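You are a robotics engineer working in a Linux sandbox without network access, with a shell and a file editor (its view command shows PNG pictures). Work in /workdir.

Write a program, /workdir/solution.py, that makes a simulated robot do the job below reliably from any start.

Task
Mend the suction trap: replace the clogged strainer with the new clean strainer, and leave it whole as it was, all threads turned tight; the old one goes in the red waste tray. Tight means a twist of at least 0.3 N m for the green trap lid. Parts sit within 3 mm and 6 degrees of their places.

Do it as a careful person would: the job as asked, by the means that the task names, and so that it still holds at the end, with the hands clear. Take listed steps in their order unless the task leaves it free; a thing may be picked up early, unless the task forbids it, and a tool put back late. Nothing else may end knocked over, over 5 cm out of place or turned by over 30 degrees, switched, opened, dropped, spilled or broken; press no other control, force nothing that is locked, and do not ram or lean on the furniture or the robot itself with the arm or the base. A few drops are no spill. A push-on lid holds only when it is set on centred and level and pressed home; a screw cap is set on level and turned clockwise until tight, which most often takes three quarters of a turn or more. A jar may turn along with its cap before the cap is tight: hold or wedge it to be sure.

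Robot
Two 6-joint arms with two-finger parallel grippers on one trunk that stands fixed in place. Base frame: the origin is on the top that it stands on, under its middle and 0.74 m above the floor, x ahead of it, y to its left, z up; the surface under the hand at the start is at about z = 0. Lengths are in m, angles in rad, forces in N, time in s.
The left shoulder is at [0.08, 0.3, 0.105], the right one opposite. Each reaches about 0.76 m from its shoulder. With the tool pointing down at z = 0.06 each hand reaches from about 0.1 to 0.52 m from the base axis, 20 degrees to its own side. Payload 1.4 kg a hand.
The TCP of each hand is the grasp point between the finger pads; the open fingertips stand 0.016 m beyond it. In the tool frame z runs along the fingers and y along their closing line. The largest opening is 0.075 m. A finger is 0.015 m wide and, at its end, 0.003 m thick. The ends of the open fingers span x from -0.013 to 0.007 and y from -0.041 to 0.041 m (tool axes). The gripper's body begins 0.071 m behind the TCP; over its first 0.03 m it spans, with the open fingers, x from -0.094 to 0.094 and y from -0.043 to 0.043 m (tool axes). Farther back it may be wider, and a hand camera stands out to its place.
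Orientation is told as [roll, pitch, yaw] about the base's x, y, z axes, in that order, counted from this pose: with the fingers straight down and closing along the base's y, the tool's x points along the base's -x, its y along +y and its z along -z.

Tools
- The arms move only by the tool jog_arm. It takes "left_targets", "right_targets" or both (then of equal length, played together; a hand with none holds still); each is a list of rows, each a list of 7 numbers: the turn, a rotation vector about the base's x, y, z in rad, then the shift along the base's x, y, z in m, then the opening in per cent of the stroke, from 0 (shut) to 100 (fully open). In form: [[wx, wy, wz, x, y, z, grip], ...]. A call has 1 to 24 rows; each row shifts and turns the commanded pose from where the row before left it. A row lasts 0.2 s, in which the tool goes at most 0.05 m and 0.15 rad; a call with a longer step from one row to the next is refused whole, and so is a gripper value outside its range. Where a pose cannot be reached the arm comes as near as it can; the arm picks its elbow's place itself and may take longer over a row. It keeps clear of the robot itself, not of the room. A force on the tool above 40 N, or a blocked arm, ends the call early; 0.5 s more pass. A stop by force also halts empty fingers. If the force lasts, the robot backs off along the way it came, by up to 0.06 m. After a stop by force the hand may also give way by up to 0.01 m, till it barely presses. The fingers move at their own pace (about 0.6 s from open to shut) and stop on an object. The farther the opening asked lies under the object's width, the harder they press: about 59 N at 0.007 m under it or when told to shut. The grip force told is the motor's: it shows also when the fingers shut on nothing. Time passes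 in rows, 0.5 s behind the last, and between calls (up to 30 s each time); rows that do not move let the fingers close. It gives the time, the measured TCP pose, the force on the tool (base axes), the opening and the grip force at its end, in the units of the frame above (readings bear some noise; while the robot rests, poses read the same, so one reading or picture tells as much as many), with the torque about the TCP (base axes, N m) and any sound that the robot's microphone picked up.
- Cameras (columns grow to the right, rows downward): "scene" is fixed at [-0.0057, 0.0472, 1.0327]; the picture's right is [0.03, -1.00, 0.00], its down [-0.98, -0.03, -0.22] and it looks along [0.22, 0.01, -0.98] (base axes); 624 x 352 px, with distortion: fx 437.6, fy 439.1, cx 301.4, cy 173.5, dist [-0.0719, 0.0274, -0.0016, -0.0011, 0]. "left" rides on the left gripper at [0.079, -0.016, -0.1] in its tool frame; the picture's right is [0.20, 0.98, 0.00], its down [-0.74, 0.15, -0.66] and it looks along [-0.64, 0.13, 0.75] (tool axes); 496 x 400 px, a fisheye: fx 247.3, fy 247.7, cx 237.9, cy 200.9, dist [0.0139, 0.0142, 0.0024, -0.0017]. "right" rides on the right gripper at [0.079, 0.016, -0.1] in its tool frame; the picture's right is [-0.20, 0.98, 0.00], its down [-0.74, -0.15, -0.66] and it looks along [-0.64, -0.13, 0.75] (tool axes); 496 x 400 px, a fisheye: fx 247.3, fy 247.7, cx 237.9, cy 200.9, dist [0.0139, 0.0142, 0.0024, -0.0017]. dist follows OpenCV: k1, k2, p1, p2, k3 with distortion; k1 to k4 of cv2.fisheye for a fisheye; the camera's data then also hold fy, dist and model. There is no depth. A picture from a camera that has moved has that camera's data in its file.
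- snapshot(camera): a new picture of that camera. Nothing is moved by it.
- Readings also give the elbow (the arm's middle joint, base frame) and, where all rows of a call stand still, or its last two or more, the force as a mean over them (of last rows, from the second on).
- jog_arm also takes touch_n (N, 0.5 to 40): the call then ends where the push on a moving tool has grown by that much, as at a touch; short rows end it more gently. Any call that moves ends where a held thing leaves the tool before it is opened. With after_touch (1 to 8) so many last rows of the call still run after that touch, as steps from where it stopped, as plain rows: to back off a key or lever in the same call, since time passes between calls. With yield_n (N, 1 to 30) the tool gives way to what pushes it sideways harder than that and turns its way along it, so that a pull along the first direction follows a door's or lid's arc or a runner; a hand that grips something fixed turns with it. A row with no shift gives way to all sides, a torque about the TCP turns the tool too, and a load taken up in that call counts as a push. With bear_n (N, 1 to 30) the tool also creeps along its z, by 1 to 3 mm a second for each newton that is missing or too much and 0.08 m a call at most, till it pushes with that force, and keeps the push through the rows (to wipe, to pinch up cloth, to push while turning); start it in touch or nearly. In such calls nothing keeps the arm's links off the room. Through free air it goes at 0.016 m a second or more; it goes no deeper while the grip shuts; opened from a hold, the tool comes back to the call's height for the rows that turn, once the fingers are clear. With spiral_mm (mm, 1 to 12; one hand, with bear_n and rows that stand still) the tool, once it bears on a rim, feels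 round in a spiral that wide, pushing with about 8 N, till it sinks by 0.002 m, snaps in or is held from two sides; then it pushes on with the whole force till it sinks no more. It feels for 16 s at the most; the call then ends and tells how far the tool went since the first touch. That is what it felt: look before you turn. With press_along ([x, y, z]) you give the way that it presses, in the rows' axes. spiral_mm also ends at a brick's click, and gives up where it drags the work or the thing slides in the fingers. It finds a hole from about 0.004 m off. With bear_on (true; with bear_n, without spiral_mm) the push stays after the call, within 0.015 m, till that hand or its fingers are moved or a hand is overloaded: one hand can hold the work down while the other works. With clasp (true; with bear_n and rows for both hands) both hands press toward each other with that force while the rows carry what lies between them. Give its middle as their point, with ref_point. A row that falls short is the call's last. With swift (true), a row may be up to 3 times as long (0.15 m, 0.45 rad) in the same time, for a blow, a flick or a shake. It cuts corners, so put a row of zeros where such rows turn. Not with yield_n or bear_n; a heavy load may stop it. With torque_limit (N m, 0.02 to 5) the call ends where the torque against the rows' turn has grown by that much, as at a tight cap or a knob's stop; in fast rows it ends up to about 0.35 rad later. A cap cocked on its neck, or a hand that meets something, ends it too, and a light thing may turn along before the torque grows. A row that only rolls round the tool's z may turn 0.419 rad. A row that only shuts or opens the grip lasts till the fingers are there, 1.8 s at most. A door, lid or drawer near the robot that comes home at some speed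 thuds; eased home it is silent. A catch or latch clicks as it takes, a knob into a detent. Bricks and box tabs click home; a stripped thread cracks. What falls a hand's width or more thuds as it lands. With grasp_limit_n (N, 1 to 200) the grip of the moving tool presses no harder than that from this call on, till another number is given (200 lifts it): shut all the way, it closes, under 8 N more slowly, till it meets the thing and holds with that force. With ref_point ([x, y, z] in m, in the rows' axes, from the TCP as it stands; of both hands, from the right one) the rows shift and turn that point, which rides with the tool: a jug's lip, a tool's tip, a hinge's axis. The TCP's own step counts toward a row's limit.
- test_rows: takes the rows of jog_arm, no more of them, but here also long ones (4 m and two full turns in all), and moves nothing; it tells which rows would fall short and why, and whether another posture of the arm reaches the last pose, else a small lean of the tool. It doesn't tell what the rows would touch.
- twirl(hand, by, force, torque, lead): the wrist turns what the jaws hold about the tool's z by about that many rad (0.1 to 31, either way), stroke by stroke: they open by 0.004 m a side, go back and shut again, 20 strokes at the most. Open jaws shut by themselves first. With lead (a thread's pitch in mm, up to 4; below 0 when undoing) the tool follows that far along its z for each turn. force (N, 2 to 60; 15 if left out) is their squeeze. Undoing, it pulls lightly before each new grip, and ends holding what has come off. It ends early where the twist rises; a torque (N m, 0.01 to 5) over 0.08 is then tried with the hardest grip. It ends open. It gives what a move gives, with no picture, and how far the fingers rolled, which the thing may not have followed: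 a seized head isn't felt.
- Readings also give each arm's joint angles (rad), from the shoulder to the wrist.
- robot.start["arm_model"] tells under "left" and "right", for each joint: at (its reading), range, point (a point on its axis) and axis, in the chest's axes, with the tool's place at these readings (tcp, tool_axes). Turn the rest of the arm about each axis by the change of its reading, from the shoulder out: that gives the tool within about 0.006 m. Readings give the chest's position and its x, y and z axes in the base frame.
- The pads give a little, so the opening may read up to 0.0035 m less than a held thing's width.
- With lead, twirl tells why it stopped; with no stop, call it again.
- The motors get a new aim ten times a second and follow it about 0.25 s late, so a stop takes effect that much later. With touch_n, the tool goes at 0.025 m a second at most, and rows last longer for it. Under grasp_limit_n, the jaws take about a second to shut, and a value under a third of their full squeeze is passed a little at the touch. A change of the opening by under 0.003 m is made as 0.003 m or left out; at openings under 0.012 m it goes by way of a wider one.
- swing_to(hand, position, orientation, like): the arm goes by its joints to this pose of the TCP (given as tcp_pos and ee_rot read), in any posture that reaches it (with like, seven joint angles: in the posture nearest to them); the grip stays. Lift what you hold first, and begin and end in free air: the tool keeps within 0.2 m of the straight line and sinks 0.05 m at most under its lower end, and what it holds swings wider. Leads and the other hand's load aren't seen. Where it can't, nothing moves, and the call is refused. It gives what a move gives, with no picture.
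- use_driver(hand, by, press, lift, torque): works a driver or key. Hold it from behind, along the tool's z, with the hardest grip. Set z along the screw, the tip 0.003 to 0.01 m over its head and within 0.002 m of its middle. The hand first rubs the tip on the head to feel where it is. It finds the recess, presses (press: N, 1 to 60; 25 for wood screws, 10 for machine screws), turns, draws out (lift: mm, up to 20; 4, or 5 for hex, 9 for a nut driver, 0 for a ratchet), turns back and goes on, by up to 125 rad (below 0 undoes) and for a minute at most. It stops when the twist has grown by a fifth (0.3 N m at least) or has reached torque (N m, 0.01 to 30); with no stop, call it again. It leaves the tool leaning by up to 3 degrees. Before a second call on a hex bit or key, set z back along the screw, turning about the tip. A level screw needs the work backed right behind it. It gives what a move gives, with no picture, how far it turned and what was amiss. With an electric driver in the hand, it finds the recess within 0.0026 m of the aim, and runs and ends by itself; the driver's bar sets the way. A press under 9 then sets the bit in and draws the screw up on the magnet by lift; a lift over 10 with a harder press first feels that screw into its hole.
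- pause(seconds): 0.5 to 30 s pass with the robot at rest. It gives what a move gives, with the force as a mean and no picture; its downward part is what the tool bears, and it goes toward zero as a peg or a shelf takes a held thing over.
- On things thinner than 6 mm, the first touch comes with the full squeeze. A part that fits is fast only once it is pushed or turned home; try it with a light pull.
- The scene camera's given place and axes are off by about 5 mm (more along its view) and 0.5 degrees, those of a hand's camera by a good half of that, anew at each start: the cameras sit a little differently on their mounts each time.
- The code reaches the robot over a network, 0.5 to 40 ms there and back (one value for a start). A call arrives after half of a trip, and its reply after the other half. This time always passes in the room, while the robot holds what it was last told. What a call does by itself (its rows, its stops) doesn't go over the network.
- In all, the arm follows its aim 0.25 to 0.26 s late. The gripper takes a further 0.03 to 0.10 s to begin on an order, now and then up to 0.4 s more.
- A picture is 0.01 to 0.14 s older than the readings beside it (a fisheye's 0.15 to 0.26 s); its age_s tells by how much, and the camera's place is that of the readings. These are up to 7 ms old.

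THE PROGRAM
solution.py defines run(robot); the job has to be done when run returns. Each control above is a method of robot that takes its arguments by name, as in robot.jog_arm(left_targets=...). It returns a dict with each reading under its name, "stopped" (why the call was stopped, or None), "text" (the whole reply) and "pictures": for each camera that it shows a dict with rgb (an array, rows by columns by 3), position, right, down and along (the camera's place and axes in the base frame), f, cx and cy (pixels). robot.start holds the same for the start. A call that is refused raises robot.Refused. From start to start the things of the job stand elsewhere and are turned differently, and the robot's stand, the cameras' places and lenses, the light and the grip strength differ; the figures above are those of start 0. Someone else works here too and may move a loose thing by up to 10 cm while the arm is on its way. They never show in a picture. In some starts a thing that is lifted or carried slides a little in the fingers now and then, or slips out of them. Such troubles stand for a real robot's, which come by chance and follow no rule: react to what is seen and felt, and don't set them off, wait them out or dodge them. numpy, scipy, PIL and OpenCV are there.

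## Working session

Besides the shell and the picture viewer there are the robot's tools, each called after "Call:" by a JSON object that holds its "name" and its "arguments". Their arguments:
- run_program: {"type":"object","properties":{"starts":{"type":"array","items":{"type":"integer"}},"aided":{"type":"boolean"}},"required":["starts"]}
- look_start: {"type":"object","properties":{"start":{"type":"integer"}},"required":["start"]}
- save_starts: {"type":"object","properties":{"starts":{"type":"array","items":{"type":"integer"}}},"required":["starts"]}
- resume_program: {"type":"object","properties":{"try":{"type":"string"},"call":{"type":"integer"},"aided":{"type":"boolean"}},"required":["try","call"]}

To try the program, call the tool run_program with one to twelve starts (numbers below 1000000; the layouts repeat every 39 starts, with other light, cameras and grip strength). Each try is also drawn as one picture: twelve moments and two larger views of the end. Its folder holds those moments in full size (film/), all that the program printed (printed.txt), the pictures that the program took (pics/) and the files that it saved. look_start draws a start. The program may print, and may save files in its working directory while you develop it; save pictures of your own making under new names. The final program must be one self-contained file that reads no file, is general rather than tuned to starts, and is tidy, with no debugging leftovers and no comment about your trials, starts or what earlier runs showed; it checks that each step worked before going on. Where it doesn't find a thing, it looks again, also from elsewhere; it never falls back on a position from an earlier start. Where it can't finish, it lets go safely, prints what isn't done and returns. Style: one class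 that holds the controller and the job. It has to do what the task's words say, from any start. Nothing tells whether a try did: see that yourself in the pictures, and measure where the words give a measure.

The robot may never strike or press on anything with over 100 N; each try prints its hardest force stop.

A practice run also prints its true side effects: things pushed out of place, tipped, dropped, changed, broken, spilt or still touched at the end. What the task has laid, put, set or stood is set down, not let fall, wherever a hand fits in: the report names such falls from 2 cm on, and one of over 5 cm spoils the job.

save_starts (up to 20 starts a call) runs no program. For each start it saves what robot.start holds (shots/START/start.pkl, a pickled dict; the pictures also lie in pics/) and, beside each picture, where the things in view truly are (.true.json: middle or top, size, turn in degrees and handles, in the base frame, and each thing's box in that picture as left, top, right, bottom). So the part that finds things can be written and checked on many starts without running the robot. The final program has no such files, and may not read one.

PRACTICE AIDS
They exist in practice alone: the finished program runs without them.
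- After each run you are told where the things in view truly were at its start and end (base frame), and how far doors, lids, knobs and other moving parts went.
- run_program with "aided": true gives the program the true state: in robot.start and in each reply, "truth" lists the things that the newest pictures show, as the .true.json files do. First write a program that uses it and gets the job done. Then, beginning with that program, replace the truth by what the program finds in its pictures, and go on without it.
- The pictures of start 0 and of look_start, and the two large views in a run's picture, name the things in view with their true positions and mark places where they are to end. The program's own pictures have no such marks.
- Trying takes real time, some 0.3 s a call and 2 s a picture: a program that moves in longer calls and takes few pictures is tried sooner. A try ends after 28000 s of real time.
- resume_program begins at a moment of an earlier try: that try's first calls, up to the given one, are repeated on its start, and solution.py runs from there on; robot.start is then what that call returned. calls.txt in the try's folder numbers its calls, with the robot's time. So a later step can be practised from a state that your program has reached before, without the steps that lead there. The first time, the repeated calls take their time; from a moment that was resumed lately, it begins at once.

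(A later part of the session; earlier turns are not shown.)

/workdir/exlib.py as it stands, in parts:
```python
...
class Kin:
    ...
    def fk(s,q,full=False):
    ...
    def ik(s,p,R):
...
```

```bash
cd /workdir; cat > t2.py <<'E'
from exlib import *
np.set_printoptions(precision=1,suppress=True,linewidth=200)
for s in [0,26,13,33,34]:
    L=pickle.load(open(f'runs/010_start{s}/log.pkl','rb'))
    _,st,rec=L[-1]; k=Kin(st['arm_model']['left'],np.array(st['chest position']))
    E=np.array([r[1]-r[2] for r in rec])*1e3; qq=np.array([r[2] for r in rec])*1e3
    if s==0:
        for i in range(0,16): print(rec[i][0],E[i],(qq[i]-qq[i-1]))
    mv=[i for i in range(1,len(rec)-2) if rec[i][0]=='move' and rec[i+1][0]=='pause']
    print('start',s)
    for nm,off in [('after move',0),('after .5',1),('after 2',2)]:
        d=np.array([qq[i+2]-qq[i-1] for i in mv]); e=E[np.array(mv)+off]
        print(nm,'+',np.array([e[d[:,j]>40,j].mean() for j in range(6)]),np.array([e[d[:,j]>40,j].std() for j in range(6)]),'-',np.array([e[d[:,j]<-40,j].mean() for j in range(6)]),np.array([e[d[:,j]<-40,j].std() for j in range(6)]))
    T=np.array([k.fk(r[2],True)[2].T@np.r_[r[3],r[4]] for r in rec])
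    print('kp',np.array([np.polyfit(E[:,j]/1e3,T[:,j],1) for j in range(6)]).round(2).T.tolist())
    if s==26:
        for i in range(len(rec)-45,len(rec)-16): print(E[i],qq[i]-qq[i-1])
E
python3 t2.py; grep swing runs/010_start0/printed.txt; head -3 runs/010_start0/calls.txt
```

```text
pause [  4.8 -16.   13.3  10.2  10.8  -5.2] [-805.  426. -493.  232.  188.  494.]
move [  6.1  11.  -22.5   6.7  15.2  43.3] [939. -96. 233.   5. 117. 995.]
pause [  1.1  11.  -18.5   4.7  10.2   8.3] [ 5.  0. -4.  2.  5. 35.]
pause [  1.1  11.  -18.5   4.7  10.2   6.3] [0. 0. 0. 0. 0. 2.]
move [  4.7  17.8 -23.8  18.1 -15.2 -39.9] [  21.  127. -180.    0.  -13. -346.]
pause [  4.7  14.8 -18.8  13.1  -9.2  -9.9] [  0.   3.  -5.   5.  -6. -30.]
pause [  4.7  14.8 -18.8  11.1  -9.2  -9.9] [0. 0. 0. 2. 0. 0.]
move [  4.4  16.  -21.   18.6 -13.2 -43.2] [  187.    67.   -94.    37.  -153. -1293.]
pause [  2.4  16.  -21.   18.6  -9.2 -12.2] [  2.   0.   0.   0.  -4. -31.]
pause [  2.4  16.  -21.   18.6  -9.2 -12.2] [0. 0. 0. 0. 0. 0.]
move [ -1.3  -2.8 -16.3  20.7  22.4  43.7] [ -16.  -89.  103.  -23.  461. 1918.]
pause [ -1.3  -2.8 -12.3   6.7  17.4   5.7] [ 0.  0. -4. 14.  5. 38.]
pause [ -1.3  -2.8 -12.3   6.7  15.4   5.7] [0. 0. 0. 0. 2. 0.]
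move [-13.7  15.2 -22.3  32.4 -29.2 -60.1] [ -196.  -152.   204.  -213.  -742. -2206.]
pause [-13.7  13.2 -22.3  18.4 -20.2 -22.1] [  0.   2.   0.  14.  -9. -38.]
pause [-13.7  13.2 -22.3  18.4 -20.2 -22.1] [0. 0. 0. 0. 0. 0.]
start 0
after move + [ 3.3 18.2 -0.4 23.8 22.7 38.9] [ 3.8  2.4 15.   6.   4.9  9.9] - [-11.9  -7.  -25.2  -2.6 -23.6 -48.5] [ 3.8 10.7  3.7 26.4  4.5  9.1]
after .5 + [ 1.8 16.7 -0.7 12.2 13.1  6.6] [ 2.8  1.9 13.1  3.2  2.5  3. ] - [-10.6  -6.5 -22.7  -2.9 -14.  -14.6] [ 3.6 10.1  2.8 15.8  3.3  3.6]
after 2 + [ 1.8 16.7 -0.7 12.2 12.9  6.4] [ 2.8  1.9 13.1  3.2  2.1  3. ] - [-10.6  -6.5 -22.7  -2.9 -14.  -14.6] [ 3.6 10.1  2.8 15.8  3.3  3.6]
kp [[-26.41, 23.79, -87.98, 23.46, 1.85, -2.58], [-0.13, 0.1, -0.42, -0.03, -0.01, -0.03]]
start 26
after move + [ 4.1 17.4 18.9 24.4 14.8 30.7] [ 2.4  4.7  8.2  8.1  3.9 12. ] - [ -9.1 -19.7 -18.3  -8.6 -17.1 -38.6] [ 2.6  6.6  9.3 22.6  4.8  7.7]
after .5 + [ 3.1 14.3 15.6 11.7  8.2  5.1] [2.3 3.8 6.7 8.3 1.6 3.3] - [ -8.5 -18.1 -12.6  -3.9  -9.9 -11.4] [3.1 5.7 7.3 9.8 2.5 2.3]
after 2 + [ 3.1 14.3 15.6 11.7  8.2  4.9] [2.3 3.8 6.7 8.3 1.6 3.1] - [ -8.5 -18.1 -12.6  -3.6  -9.9 -11.4] [3.1 5.7 7.3 9.4 2.5 2.3]
kp [[-30.81, 40.29, -94.97, 60.06, -5.27, -2.98], [-0.12, 0.32, 0.87, 0.34, 0.0, -0.03]]
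[-13.5  12.3 -11.8  -2.5   7.1   1.7] [ 0.  0. -7.  0.  0.  0.]
[-13.5  12.1  -7.9   6.8   7.1   1.7] [  0.   3. -16.   0.   0.   0.]
[-11.5  13.1 -10.2   9.1   7.1   1.7] [ -2.   2. -10.   7.   0.   0.]
[-11.5  14.1 -13.7   9.6   7.1   0.7] [ 0.  2. -9.  9.  0.  1.]
[-11.5  15.2 -14.3  10.1   7.1   0.7] [  0.   2. -12.   9.   0.   0.]
[-11.5  11.1   0.3  -1.4   7.1   0.7] [ 0.  1. -2.  2.  0.  0.]
[-11.5   8.1  12.8 -10.9   7.1   0.7] [0. 0. 0. 0. 0. 0.]
[-11.5   5.1  25.1 -18.2   7.1   0.7] [ 0.  0.  0. -2.  0.  0.]
[-11.5   2.3  34.2 -20.5   7.1   0.7] [ 0.  0.  3. -7.  0.  0.]
[-11.5  -0.4  28.1 -18.7   7.1   0.7] [  0.   0.  18. -11.   0.   0.]
[-11.5  -3.   27.9 -19.9   7.1   0.7] [ 0.  0. 12. -8.  0.  0.]
[-11.5  -5.5  27.5 -18.    7.1   0.7] [  0.   0.  12. -11.   0.   0.]
[-11.5  -7.9  25.9 -18.    7.1   0.7] [ 0.  0. 13. -9.  0.  0.]
[-11.1   0.9  13.2 -11.9   7.2   1.1] [ 0.  0.  1. -3.  0.  0.]
[-10.7   9.7   1.3  -8.7   7.3   1.5] [0. 0. 0. 0. 0. 0.]
[-10.3  12.6  -9.8  -5.4   7.4   1.9] [ 0.  6. -1.  0.  0.  0.]
[-9.9 11.6 -6.  -0.   7.4  2.3] [  0.  10. -16.  -2.   0.   0.]
[-9.5 13.6 -9.4  3.5  7.5  2.7] [ 0.  7. -9.  0.  0.  0.]
[-9.1 11.7 -6.   5.1  7.6  3.1] [  0.  11. -16.   2.   0.   0.]
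[-8.8 13.9 -6.8  3.9  7.7  1.5] [  0.   7. -12.   5.   0.   2.]
[-8.4 11.2 -3.9  2.8  7.8  1.9] [  0.  12. -16.   5.   0.   0.]
[-8.8 -0.1 12.2 -3.1  7.7  1.5] [ 0.  2. -3.  2.  0.  0.]
[-9.1 -9.3 25.  -8.9  7.6  1.1] [0. 0. 0. 2. 0. 0.]
[ -9.5 -16.4  28.6 -12.5   7.5   0.7] [ 0. -2.  9.  0.  0.  0.]
[ -9.9 -25.4  31.  -16.    7.4   0.3] [ 0.  0. 10.  0.  0.  0.]
[-10.3 -32.4  31.2 -19.4   7.4  -0.1] [ 0. -2. 12.  0.  0.  0.]
[-10.7 -31.3  27.3 -17.7   7.3  -0.5] [  0. -10.  16.  -5.   0.   0.]
[-11.1 -33.1  34.2 -18.9   7.2  -0.9] [ 0. -7.  5. -2.  0.  0.]
[-11.5 -30.9  32.9 -20.    7.1  -1.3] [  0. -11.  13.  -2.   0.   0.]
start 13
after move + [ 8.7 13.  15.4 23.1 19.5 41. ] [5.5 4.6 6.8 5.1 5.9 9.9] - [ -8.7  -5.1 -21.1  -2.6 -22.7 -41.5] [ 4.1  4.1  5.9 20.4 11.5  6.8]
after .5 + [ 7.1 12.  14.2 13.3 10.9 12.9] [5.3 4.7 5.9 4.  2.7 3.9] - [ -7.1  -5.1 -18.8  -0.4 -11.9  -9.2] [ 2.8  4.1  6.3 13.6  3.   4.8]
after 2 + [ 7.1 12.  14.2 12.9 10.9 12.8] [5.3 4.7 5.9 3.8 2.7 3.8] - [ -7.1  -5.1 -18.8  -0.4 -11.9  -9. ] [ 2.8  4.1  6.3 13.6  3.   5. ]
kp [[-28.61, 24.37, -72.79, 24.24, -1.77, -1.64], [0.0, -0.02, 0.19, -0.02, 0.01, -0.01]]
start 33
after move + [ 2.1 12.1  1.7 19.6 19.  35.7] [ 3.4  4.7 14.8  4.4  7.4 16.3] - [-11.5  -3.4 -23.6   2.3 -24.5 -49.7] [ 3.4 13.8  6.1 20.2  6.1 10.7]
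after .5 + [ 0.6 10.1  1.8 12.6 12.4  5.2] [ 2.9  3.4 14.2  3.4  2.5  3.1] - [-10.1  -3.5 -20.2   1.1 -16.4 -17.1] [ 2.3 13.5  4.2 14.4  2.4  3.2]
after 2 + [ 0.6 10.1  1.8 12.6 12.4  5.2] [ 2.9  3.4 14.2  3.4  2.5  3.1] - [-10.1  -3.5 -20.2   1.1 -16.4 -16.9] [ 2.3 13.5  4.2 14.4  2.4  3.4]
kp [[-23.25, 17.67, -79.34, 13.44, 0.0, -2.35], [-0.1, 0.16, -0.26, -0.11, 0.02, -0.04]]
start 34
after move + [ 9.3 14.2  8.1 17.  21.3 40.7] [ 2.9  5.  14.7  5.6  7.  13.1] - [ -3.6 -10.  -18.5  -1.3 -19.3 -34.5] [ 3.5 10.1  4.8 24.7  4.4 12.3]
after .5 + [ 7.4 13.3  7.3  7.  12.7 11.3] [ 2.5  5.1 14.   6.   1.8  2.7] - [ -1.9  -9.9 -16.5  -3.  -10.3  -3.6] [ 5.4  9.2  6.1 15.9  2.6  3. ]
after 2 + [ 7.4 13.3  7.3  7.  12.7 11.3] [ 2.5  5.1 14.   6.   1.8  2.7] - [ -1.9  -9.9 -16.5  -3.  -10.3  -3.6] [ 5.4  9.2  6.1 15.9  2.6  3. ]
kp [[-29.19, 27.81, -93.46, 30.96, 0.82, -2.74], [0.16, 0.13, 0.24, 0.09, 0.02, 0.0]]
swing_to t 1.9 p [0.3464, 0.2939, 0.1991] r [-0.012, -0.206, -0.009] F [3.9, 0.0, 3.5] M [-0.06, -0.08, 0.02] w 0.075 0.1 stop None []
1 1.1 s jog_arm
2 1.9 s swing_to
3 2.9 s pause
```

```bash
cd /workdir; cat > t3.py <<'E'
from exlib import *
from scipy.optimize import least_squares
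import matplotlib; matplotlib.use('Agg'); import matplotlib.pyplot as plt
np.set_printoptions(precision=2,suppress=True,linewidth=200)
fig,ax=plt.subplots(3,6,figsize=(20,10))
for n,s in enumerate([0,26,34]):
    L=pickle.load(open(f'runs/010_start{s}/log.pkl','rb'))
    _,st,rec=L[-1]; k=Kin(st['arm_model']['left'],np.array(st['chest position']))
    E=np.array([r[1]-r[2] for r in rec]); qq=np.array([r[2] for r in rec])
    T=np.array([k.fk(r[2],True)[2].T@np.r_[r[3],r[4]] for r in rec])
    for j in range(6):
        ax[n,j].scatter(E[:,j]*1e3,T[:,j],c=np.arange(len(E)),s=12)
plt.tight_layout();plt.savefig('viz/p.png',dpi=70)
E
python3 t3.py
```

```text
Traceback (most recent call last):
  File "/workdir/t3.py", line 3, in <module>
    import matplotlib; matplotlib.use('Agg'); import matplotlib.pyplot as plt
    ^^^^^^^^^^^^^^^^^
ModuleNotFoundError: No module named 'matplotlib'
```

View /workdir/viz/p.png

```text
The path /workdir/viz/p.png does not exist. Please provide a valid path.
```

```bash
cd /workdir; cat > plot.py <<'E'
import numpy as np, cv2
def scat(x,y,title='',W=300,H=240,col=None):
    im=np.full((H,W,3),255,np.uint8); x=np.array(x);y=np.array(y)
    x0,x1,y0,y1=x.min(),x.max()+1e-9,y.min(),y.max()+1e-9
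    f=lambda a,b:(int(10+(a-x0)/(x1-x0)*(W-20)),int(H-10-(b-y0)/(y1-y0)*(H-40)))
    cv2.line(im,f(0,y0),f(0,y1),(200,200,200));cv2.line(im,f(x0,0),f(x1,0),(200,200,200))
    col=np.linspace(0,1,len(x)) if col is None else col
    for a,b,c in zip(x,y,col): cv2.circle(im,f(a,b),2,(int(255*(1-c)),0,int(255*c)),-1)
    cv2.putText(im,f'{title} x{x0:.3g}..{x1:.3g} y{y0:.3g}..{y1:.3g}',(2,14),0,.42,(0,0,0),1)
    cv2.rectangle(im,(0,0),(W-1,H-1),(0,0,0))
    return im
def grid(rows,f='viz/p.png'): cv2.imwrite(f,np.vstack([np.hstack(r) for r in rows]))
E
cat > t3.py <<'E'
from exlib import *
from plot import *
rows=[]
for n,s in enumerate([0,26,34]):
    L=pickle.load(open(f'runs/010_start{s}/log.pkl','rb'))
    _,st,rec=L[-1]; k=Kin(st['arm_model']['left'],np.array(st['chest position']))
    E=np.array([r[1]-r[2] for r in rec]); qq=np.array([r[2] for r in rec])
    T=np.array([k.fk(r[2],True)[2].T@np.r_[r[3],r[4]] for r in rec])
    rows.append([scat(E[:,j]*1e3,T[:,j],f'J{j}') for j in range(6)])
grid(rows)
E
python3 t3.py
```

```text
(no output)
```

View /workdir/viz/p.png

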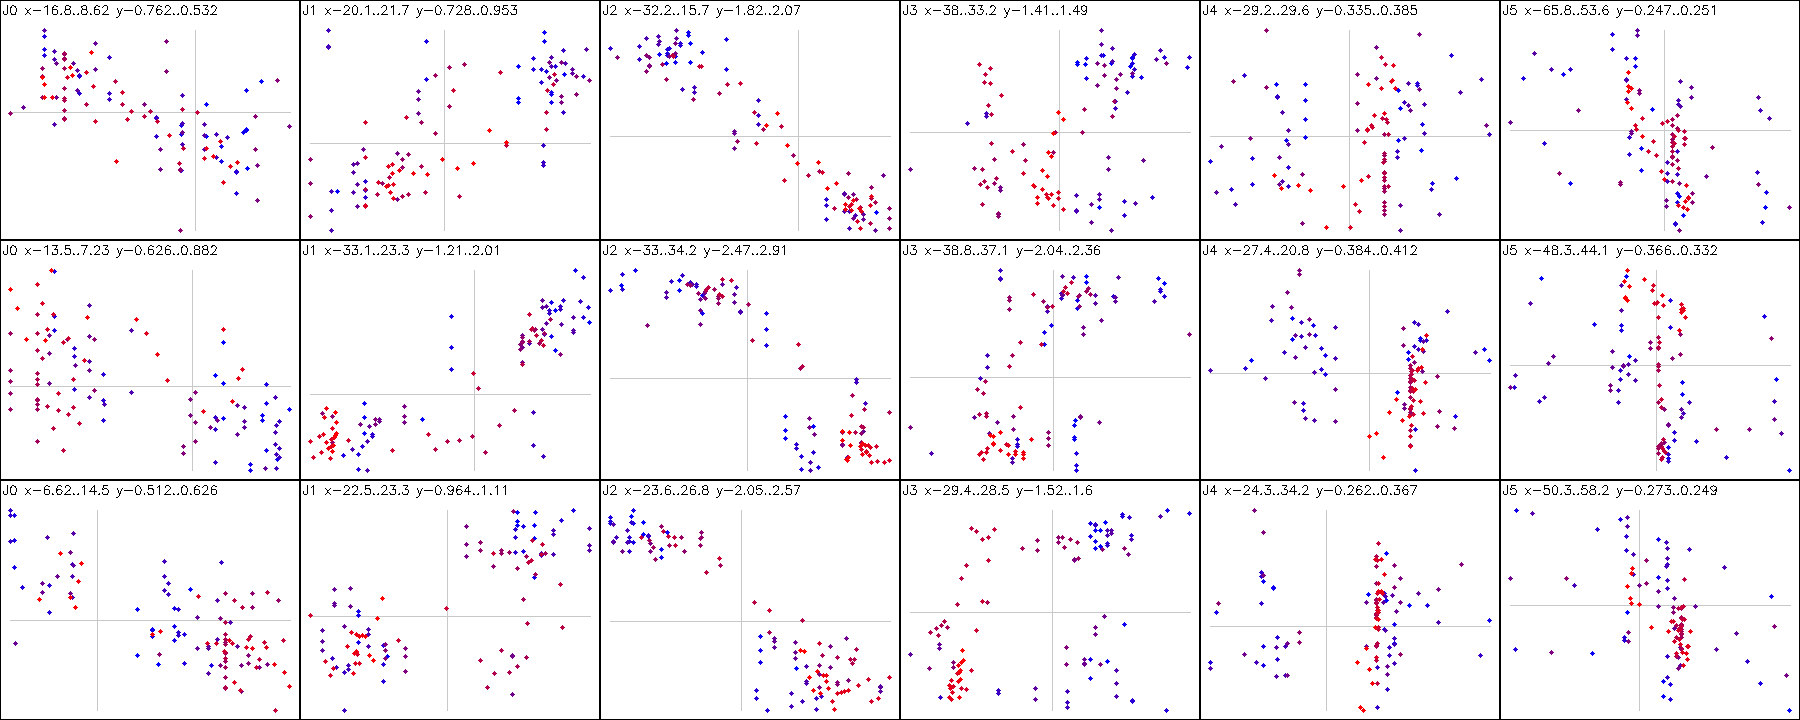

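```bash
cd /workdir; cat > t4.py <<'E'
from exlib import *
from scipy.optimize import least_squares
np.set_printoptions(precision=1,suppress=True,linewidth=200)
for s in [0,26,13,33,34]:
    L=pickle.load(open(f'runs/010_start{s}/log.pkl','rb'))
    _,st,rec=L[-1]; k=Kin(st['arm_model']['left'],np.array(st['chest position']))
    qq=np.array([r[2] for r in rec]); qc=np.array([r[1] for r in rec])
    mv=np.array([i for i in range(1,len(rec)-2) if rec[i][0]=='move' and rec[i+1][0]=='pause'])
    # direction of the last part of the move
    D=[];Js=[]
    for i in mv:
        p0,Ra=k.fk(qc[i-1]);p1,Rb,J=k.fk(qc[i],True); dw=Rot.from_matrix(Rb@Ra.T).as_rotvec()
        D.append(qc[i]-k.ik(p0+(p1-p0)*.7,Rot.from_rotvec(dw*.7).as_matrix()@Ra)); Js.append(np.linalg.inv(J))
    D=np.array(D);Js=np.array(Js);E=(qc-qq)[mv+2]; ok=abs(D)>.02
    for usecart in (0,1):
        def res(x): return ((E+usecart*Js[:,:,:3]@x[:3]-np.sign(D)*x[3:9]-x[9:15])*1e3)
        r=least_squares(lambda x:res(x)[ok],np.zeros(15),loss='soft_l1')
        print(s,usecart,'off',r.x[:3]*1e3,'fric',r.x[3:9]*1e3,'bias',r.x[9:]*1e3,'res',np.array([res(r.x)[ok[:,j],j].std() for j in range(6)]))
    print('   after swing: meas-req',(k.fk(qq[0])[0]-k.fk(qc[0])[0])*1e3)
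E
python3 t4.py
```

```text
0 0 off [   0.  -106.7    3.9] fric [ 6.7 12.7 15.2 14.  13.4 10.2] bias [-4.4  2.9 -6.2 -1.9 -0.1 -4.1] res [3.  3.6 4.  3.6 2.8 3.3]
0 1 off [-2.8 -1.5 -4.5] fric [ 6.1 13.6 14.9 14.5 13.1 10.4] bias [  7.1  -3.8  18.5 -20.1   2.6   7.6] res [2.8 2.9 2.9 2.5 2.9 2.9]
   after swing: meas-req [ 6.2 -0.8 -0.8]
26 0 off [  0.  -92.7 -42.7] fric [ 4.9 17.7 14.9  9.   9.2  8.1] bias [-2.2 -2.7  4.  -1.8 -1.2 -3.3] res [2.6 3.7 7.4 7.2 2.2 2.5]
26 1 off [-1.7 -2.7 -1.7] fric [ 4.2 17.7 14.8  9.4  9.   8.7] bias [ 6.4 -4.5 12.7 -9.9  0.9  5.8] res [2.5 3.4 6.5 7.2 2.3 2.2]
   after swing: meas-req [ 5.2 -0.8  1.2]
13 0 off [ 0.   5.3 -9.9] fric [ 7.2  9.4 18.1 14.6 11.2 11.8] bias [ 0.3  1.4 -1.4 -0.6 -1.2  1.7] res [4.2 3.9 6.  3.8 2.9 4.5]
13 1 off [ 2.4  0.5 -1.9] fric [ 6.4  9.2 17.7 14.4 11.2 11.2] bias [ 1.3  8.7 -0.1 -9.3 -0.8  3.3] res [3.9 4.  5.7 3.5 2.8 4.4]
   after swing: meas-req [ 3.9  4.9 -1.3]
33 0 off [  0.   72.9 108. ] fric [ 5.5 10.1 15.5 13.3 14.1 11.1] bias [-5.   0.6 -3.5  0.8 -1.3 -6.4] res [2.8 4.1 5.2 3.6 2.5 3.3]
33 1 off [ -0.4  -2.6 -10.7] fric [ 4.7 11.9 14.5 13.  13.8 11.4] bias [  2.6  -3.7  42.5 -43.1  -0.5   0.5] res [2.  3.4 5.1 3.2 2.4 3.4]
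   after swing: meas-req [ 6.9 -1.4 -0.3]
34 0 off [ 0.   2.2 -9.7] fric [ 5.6 13.1 17.6 14.7 11.4  7.8] bias [ 2.5 -0.4 -0.2 -5.6  1.5  3.4] res [4.1 4.6 5.1 5.3 2.1 2.8]
34 1 off [ 0.5  2.5 -6.9] fric [ 6.1 15.2 15.4 13.2 11.5  7.8] bias [ -5.  -12.5  39.8 -32.8  -0.4  -3.7] res [3.6 3.4 4.  4.9 1.9 2.7]
   after swing: meas-req [ 5.4 -0.5 -0.1]
```

```bash
cd /workdir; cat > vis0.py <<'E'
import numpy as np, cv2, pickle, json
def project(c,P):
    P=np.asarray(P,float); x,y,z=P[...,0],P[...,1],P[...,2]; k=c['dist']
    if c['model']=='fisheye':
        r=np.hypot(x,y)+1e-12; t=np.arctan2(r,z); t2=t*t
        s=t*(1+t2*(k[0]+t2*(k[1]+t2*(k[2]+t2*k[3]))))/r; a,b=x*s,y*s
    else:
        x,y=x/z,y/z; r2=x*x+y*y; s=1+r2*(k[0]+r2*(k[1]+r2*k[4]))
        a=x*s+2*k[2]*x*y+k[3]*(r2+2*x*x); b=y*s+k[2]*(r2+2*y*y)+2*k[3]*x*y
    return np.stack([c['f']*a+c['cx'],c['fy']*b+c['cy']],-1)
def camR(c): return np.array([c['right'],c['down'],c['along']]).T
def table_colour(rgb):
    im=cv2.resize(rgb,None,fx=.25,fy=.25,interpolation=cv2.INTER_AREA).reshape(-1,3).astype(float)+1
    a=np.log(im[:,0]/im[:,1]); b=np.log(im[:,2]/im[:,1])
    m=(a<-.09)&(a>-.55)&(b-a>.04)&(b<.3)&(im[:,1]>70)
    return np.median(im[m],0),m.mean()
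E
cat > t5.py <<'E'
from vis0 import *
np.set_printoptions(precision=2,suppress=True,linewidth=200)
for s in range(0,40,2):
    st=pickle.load(open(f'shots/{s}/start.pkl','rb')); o=f'{s:2d} '
    for c in ['left','scene']:
        t,fr=table_colour(st['pictures'][c]['rgb']); o+=f'{c} {t} {np.log(t[[0,2]]/t[1])} {fr:.2f} | '
    c=st['pictures']['scene']; th={t['name']:t for t in json.load(open(f'shots/{s}/pics/000_scene.true.json'))['things'] if 'centre' in t}
    im=cv2.blur(c['rgb'].astype(np.float32),(3,3))
    for n,z in [('green trap lid',.128),('clean strainer',.05),('red waste tray',.004)]:
        if n in th:
            u=project(c,(np.r_[th[n]['centre'][:2],z]-c['position'])@camR(c)).round().astype(int); o+=f'{im[u[1],u[0]]/t} '
    print(o)
E
python3 t5.py
```

```text
 0 left [63.5 79.  77.5] [-0.22 -0.02] 0.00 | scene [83. 98. 90.] [-0.17 -0.09] 0.01 | [0.72 1.37 1.05] [1.25 0.87 0.2 ] [1.95 0.54 0.51] 
 2 left [63.5 85.5 77.5] [-0.3 -0.1] 0.00 | scene [ 89. 105.  96.] [-0.17 -0.09] 0.01 | [0.72 1.35 1.05] [1.65 1.18 0.28] [1.89 0.52 0.51] 
 4 left [150.  175.  157.5] [-0.15 -0.11] 0.03 | scene [133. 155. 139.] [-0.15 -0.11] 0.09 | [0.43 0.79 0.63] [0.38 0.25 0.02] 
 6 left [151. 174. 163.] [-0.14 -0.07] 0.35 | scene [116. 142. 135.] [-0.2  -0.05] 0.20 | [0.49 0.95 0.75] [0.6  0.42 0.06] [1.4  0.4  0.39] 
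 8 left [73.5 82.5 82. ] [-0.12 -0.01] 0.00 | scene [ 94.  123.5 107.5] [-0.27 -0.14] 0.01 | [0.76 1.26 1.01] [1.7  1.1  0.26] [2.23 0.57 0.56] 
10 left [141. 166. 155.] [-0.16 -0.07] 0.37 | scene [144. 163. 153.] [-0.12 -0.06] 0.17 | [0.43 0.8  0.63] [0.86 0.65 0.21] [1.35 0.39 0.38] 
12 left [148. 167. 160.] [-0.12 -0.04] 0.26 | scene [171. 194. 183.] [-0.13 -0.06] 0.18 | [0.46 0.86 0.69] [0.84 0.61 0.16] [1.22 0.37 0.36] 
14 left [159. 183. 172.] [-0.14 -0.06] 0.40 | scene [ 90.5 109.   99.5] [-0.19 -0.09] 0.02 | [0.63 1.13 0.89] [1.04 0.68 0.07] [2.36 1.91 2.05] 
16 left [152. 187. 180.] [-0.21 -0.04] 0.46 | scene [107.  123.  113.5] [-0.14 -0.08] 0.01 | [0.46 0.4  0.4 ] [0.75 0.54 0.16] [0.47 0.4  0.41] 
18 left [ 74.5 121.   92. ] [-0.48 -0.27] 0.01 | scene [63. 77. 91.] [-0.2   0.17] 0.02 | [1.18 1.72 1.09] [2.45 1.63 0.4 ] [2.96 0.84 0.64] 
20 left [150. 186. 179.] [-0.22 -0.04] 0.53 | scene [59.  81.  67.5] [-0.32 -0.18] 0.01 | [1.07 1.64 1.38] [2.33 1.36 0.33] [3.34 0.77 0.8 ] 
22 left [63. 95. 72.] [-0.41 -0.28] 0.00 | scene [151. 176. 166.] [-0.15 -0.06] 0.35 | [0.46 0.89 0.72] [0.82 0.6  0.14] [1.28 0.37 0.36] 
24 left [125. 147. 137.] [-0.16 -0.07] 0.28 | scene [118. 142. 131.] [-0.19 -0.08] 0.18 | [0.5  0.95 0.75] [1.02 0.7  0.15] [1.44 0.41 0.39] 
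26 left [145. 174. 171.] [-0.18 -0.02] 0.38 | scene [141. 161. 148.] [-0.13 -0.08] 0.06 | [0.54 0.96 0.78] [0.68 0.46 0.04] [1.67 1.43 1.53] 
28 left [166. 193. 176.] [-0.15 -0.09] 0.22 | scene [ 86.  107.5  97.5] [-0.22 -0.1 ] 0.01 | [0.8  1.41 1.08] [1.32 0.85 0.09] [2.24 0.59 0.56] 
30 left [52. 86. 62.] [-0.5  -0.33] 0.00 | scene [82. 99. 88.] [-0.19 -0.12] 0.01 | [0.93 1.72 1.35] [2.06 1.43 0.37] [2.59 0.71 0.68] 
32 left [153. 181. 166.] [-0.17 -0.09] 0.30 | scene [140. 166. 155.] [-0.17 -0.07] 0.30 | [0.48 0.94 0.73] [0.81 0.57 0.1 ] [1.29 0.38 0.37] 
34 left [150. 175. 170.] [-0.15 -0.03] 0.25 | scene [101. 143. 126.] [-0.35 -0.13] 0.01 | [0.89 1.26 1.04] [1.56 0.88 0.18] [2.31 0.52 0.51] 
36 left [152. 174. 168.] [-0.14 -0.04] 0.30 | scene [118. 142. 141.] [-0.19 -0.01] 0.21 | [0.55 1.01 0.81] [0.69 0.93 0.68] [1.66 1.43 1.52] 
38 left [67.  90.5 73. ] [-0.3  -0.21] 0.00 | scene [ 72. 100.  86.] [-0.33 -0.15] 0.01 | [0.86 1.39 1.08] [2.68 1.64 0.52] [2.48 0.58 0.56] 
```

```bash
cd /workdir; cat >> vis0.py <<'E'
def table_colour(c):
    g=np.stack(np.meshgrid(np.arange(.02,.46,.01),np.arange(-.25,.7,.01),[0.]),-1).reshape(-1,3)
    P=(g-c['position'])@camR(c); u=project(c,P[P[:,2]>.02]).round().astype(int)
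    H,W=c['rgb'].shape[:2]; u=u[(u[:,0]>=0)&(u[:,0]<W)&(u[:,1]>=0)&(u[:,1]<H)]
    im=cv2.blur(c['rgb'].astype(np.float32),(5,5))[u[:,1],u[:,0]]+1
    a=np.log(im[:,0]/im[:,1]); b=np.log(im[:,2]/im[:,1])
    m=(a<-.06)&(a>-.5)&(abs(b)<.3)&(im[:,1]>75)
    return np.median(im[m],0),m.sum()
E
sed -i "s/table_colour(st\['pictures'\]\[c\]\['rgb'\])/table_colour(st['pictures'][c])/; s/{fr:.2f}/{fr}/; s/range(0,40,2)/range(0,40,1)/" t5.py; python3 t5.py
```

```text
 0 left [131.6  147.64 132.36] [-0.12 -0.11] 461 | scene [130.7  147.22 133.1 ] [-0.12 -0.1 ] 1926 | [0.46 0.91 0.71] [0.79 0.58 0.14] [1.24 0.36 0.34] 
 1 left [149.4  170.04 155.8 ] [-0.13 -0.09] 845 | scene [134.64 155.72 146.72] [-0.15 -0.06] 2722 | [0.46 0.83 0.66] [0.65 0.46 0.03] 
 2 left [145.74 159.6  141.6 ] [-0.09 -0.12] 410 | scene [135.52 152.86 138.48] [-0.12 -0.1 ] 1950 | [0.47 0.93 0.73] [1.09 0.81 0.19] [1.24 0.36 0.35] 
 3 left [123.24 139.28 132.24] [-0.12 -0.05] 998 | scene [131.36 158.64 155.68] [-0.19 -0.02] 2641 | [0.49 0.91 0.73] [0.8  0.59 0.15] [1.36 0.41 0.41] 
 4 left [142.76 165.18 146.64] [-0.15 -0.12] 780 | scene [127.16 147.12 131.88] [-0.15 -0.11] 1899 | [0.45 0.84 0.66] [0.39 0.26 0.03] 
 5 left [131.64 148.24 133.44] [-0.12 -0.11] 607 | scene [121.88 145.36 145.52] [-0.18  0.  ] 3235 | [0.46 0.94 0.74] [0.81 0.6  0.11] [1.33 0.39 0.37] 
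 6 left [153.36 176.2  165.6 ] [-0.14 -0.06] 624 | scene [113.36 139.08 131.58] [-0.2  -0.06] 2458 | [0.51 0.97 0.77] [0.61 0.43 0.07] [1.43 0.41 0.4 ] 
 7 left [151.34 175.7  165.46] [-0.15 -0.06] 502 | scene [142.9  167.14 159.4 ] [-0.16 -0.05] 1938 | [0.54 0.93 0.76] [0.52 0.38 0.03] [1.36 0.41 0.41] 
 8 left [165.4  187.32 168.  ] [-0.12 -0.11] 533 | scene [151.32 172.46 152.4 ] [-0.13 -0.12] 2034 | [0.47 0.9  0.71] [1.06 0.78 0.19] [1.38 0.41 0.39] 
 9 left [148.44 177.2  168.28] [-0.18 -0.05] 651 | scene [117.56 142.48 136.7 ] [-0.19 -0.04] 2716 | [0.48 0.92 0.72] [0.58 0.41 0.05] [1.39 0.4  0.38] 
10 left [128.24 150.88 140.44] [-0.16 -0.07] 861 | scene [142.76 160.96 151.4 ] [-0.12 -0.06] 2067 | [0.44 0.81 0.64] [0.87 0.66 0.21] [1.36 0.39 0.39] 
11 left [134.32 159.92 152.16] [-0.17 -0.05] 419 | scene [128.28 150.74 137.2 ] [-0.16 -0.09] 2074 | [0.48 0.96 0.76] [0.63 0.44 0.07] [1.29 0.37 0.36] 
12 left [150.38 169.2  162.44] [-0.12 -0.04] 522 | scene [163.04 184.16 173.68] [-0.12 -0.06] 1831 | [0.49 0.9  0.73] [0.88 0.65 0.17] [1.28 0.39 0.38] 
13 left [153.16 175.24 165.12] [-0.13 -0.06] 982 | scene [147.12 168.36 160.4 ] [-0.13 -0.05] 2855 | [0.45 0.86 0.67] [0.58 0.41 0.08] 
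14 left [159.6  183.   172.24] [-0.14 -0.06] 1049 | scene [145.6  162.28 149.2 ] [-0.11 -0.08] 2551 | [0.39 0.76 0.6 ] [0.65 0.45 0.05] [1.47 1.28 1.37] 
15 left [144.5  172.4  162.72] [-0.18 -0.06] 592 | scene [126.96 148.96 138.32] [-0.16 -0.07] 2065 | [0.5  0.93 0.75] [0.48 0.3  0.01] [1.3  0.39 0.39] 
16 left [139.96 172.72 165.4 ] [-0.21 -0.04] 897 | scene [141.68 158.52 144.7 ] [-0.11 -0.09] 1752 | [0.35 0.31 0.31] [0.57 0.42 0.12] [0.36 0.31 0.32] 
17 left [164.5  185.56 166.4 ] [-0.12 -0.11] 804 | scene [162.24 191.64 180.92] [-0.17 -0.06] 2619 | [0.37 0.72 0.56] [1.1  0.82 0.24] [1.34 0.39 0.39] 
18 left [132.92 142.5  127.8 ] [-0.07 -0.11] 1082 | scene [142.48 155.44 141.88] [-0.09 -0.09] 2123 | [0.52 0.85 0.7 ] [1.08 0.81 0.26] [1.31 0.41 0.41] 
19 left [157.52 181.72 169.56] [-0.14 -0.07] 547 | scene [138.44 153.08 141.08] [-0.1  -0.08] 2132 | [0.46 0.92 0.72] [1.1  0.81 0.18] [1.33 0.38 0.37] 
20 left [153.2  191.7  183.54] [-0.22 -0.04] 948 | scene [149.14 167.2  148.52] [-0.11 -0.12] 2020 | [0.42 0.8  0.63] [0.92 0.66 0.15] [1.32 0.37 0.36] 
21 left [111.2  132.64 124.68] [-0.18 -0.06] 441 | scene [136.68 160.64 153.4 ] [-0.16 -0.05] 1894 | [0.52 0.87 0.73] [0.55 0.39 0.02] [1.21 1.08 1.14] 
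22 left [184.04 201.52 183.5 ] [-0.09 -0.09] 576 | scene [148.42 172.14 162.92] [-0.15 -0.06] 2140 | [0.47 0.91 0.73] [0.83 0.62 0.15] [1.3  0.38 0.37] 
23 left [164.04 189.84 179.  ] [-0.15 -0.06] 1135 | scene [156.88 180.   169.08] [-0.14 -0.06] 2983 | [0.43 0.77 0.61] [0.68 0.48 0.07] [1.35 0.4  0.39] 
24 left [124.28 146.6  136.64] [-0.17 -0.07] 493 | scene [118.4  141.96 130.28] [-0.18 -0.09] 1831 | [0.49 0.95 0.76] [1.02 0.7  0.15] [1.43 0.41 0.4 ] 
25 left [139.4  163.6  157.76] [-0.16 -0.04] 585 | scene [131.92 153.36 148.76] [-0.15 -0.03] 1881 | [0.49 0.94 0.75] [0.51 0.35 0.01] [1.49 1.31 1.42] 
26 left [144.84 174.76 170.68] [-0.19 -0.02] 575 | scene [154.02 173.42 159.  ] [-0.12 -0.09] 1944 | [0.5  0.9  0.73] [0.62 0.43 0.04] [1.53 1.33 1.42] 
27 left [159.04 179.28 157.64] [-0.12 -0.13] 502 | scene [149.98 175.56 160.32] [-0.16 -0.09] 2028 | [0.47 0.84 0.67] [0.82 0.59 0.07] [1.43 0.42 0.41] 
28 left [167.64 194.92 177.92] [-0.15 -0.09] 465 | scene [150.76 171.96 152.52] [-0.13 -0.12] 2077 | [0.45 0.88 0.69] [0.75 0.53 0.06] [1.28 0.37 0.36] 
29 left [148.56 172.04 158.56] [-0.15 -0.08] 559 | scene [113.54 132.64 121.52] [-0.16 -0.09] 2004 | [0.48 0.91 0.73] [1.12 0.83 0.17] [0.48 0.38 0.39] 
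30 left [191.44 212.   187.84] [-0.1  -0.12] 646 | scene [164.06 185.52 164.16] [-0.12 -0.12] 2314 | [0.47 0.92 0.73] [1.03 0.76 0.2 ] [1.29 0.38 0.37] 
31 left [152.6  181.44 178.52] [-0.17 -0.02] 625 | scene [132.78 158.84 157.7 ] [-0.18 -0.01] 2230 | [0.47 0.92 0.74] [0.79 0.57 0.12] [1.4  0.42 0.41] 
32 left [154.24 181.88 167.  ] [-0.16 -0.09] 609 | scene [140.96 166.92 154.6 ] [-0.17 -0.08] 2378 | [0.47 0.93 0.73] [0.8  0.57 0.1 ] [1.28 0.38 0.37] 
33 left [128.12 153.8  159.2 ] [-0.18  0.03] 777 | scene [117.24 142.08 130.6 ] [-0.19 -0.08] 2301 | [0.49 0.94 0.74] [1.24 0.9  0.22] [1.45 0.43 0.43] 
34 left [150.8  176.   170.68] [-0.15 -0.03] 511 | scene [187.04 203.4  182.64] [-0.08 -0.11] 1991 | [0.48 0.88 0.71] [0.84 0.62 0.12] [1.25 0.36 0.35] 
35 left [139.56 158.84 145.54] [-0.13 -0.09] 382 | scene [158.96 180.66 170.64] [-0.13 -0.06] 2150 | [0.5  0.91 0.72] [0.79 0.56 0.09] [1.45 0.43 0.41] 
36 left [152.06 174.34 168.98] [-0.14 -0.03] 604 | scene [124.66 148.06 147.3 ] [-0.17 -0.01] 2034 | [0.52 0.97 0.78] [0.66 0.89 0.65] [1.57 1.37 1.46] 
37 left [165.52 179.64 156.38] [-0.08 -0.14] 460 | scene [164.26 178.48 154.72] [-0.08 -0.14] 1806 | [0.5  0.89 0.73] [0.58 0.39 0.02] [1.38 0.41 0.4 ] 
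38 left [165.88 183.68 157.82] [-0.1  -0.15] 470 | scene [133.38 152.8  130.2 ] [-0.14 -0.16] 1994 | [0.47 0.91 0.71] [1.45 1.08 0.34] [1.34 0.38 0.37] 
39 left [166.04 177.88 154.84] [-0.07 -0.14] 361 | scene [134.52 159.64 147.36] [-0.17 -0.08] 2125 | [0.45 0.92 0.72] [0.84 0.62 0.13] [1.26 0.37 0.36] 
```

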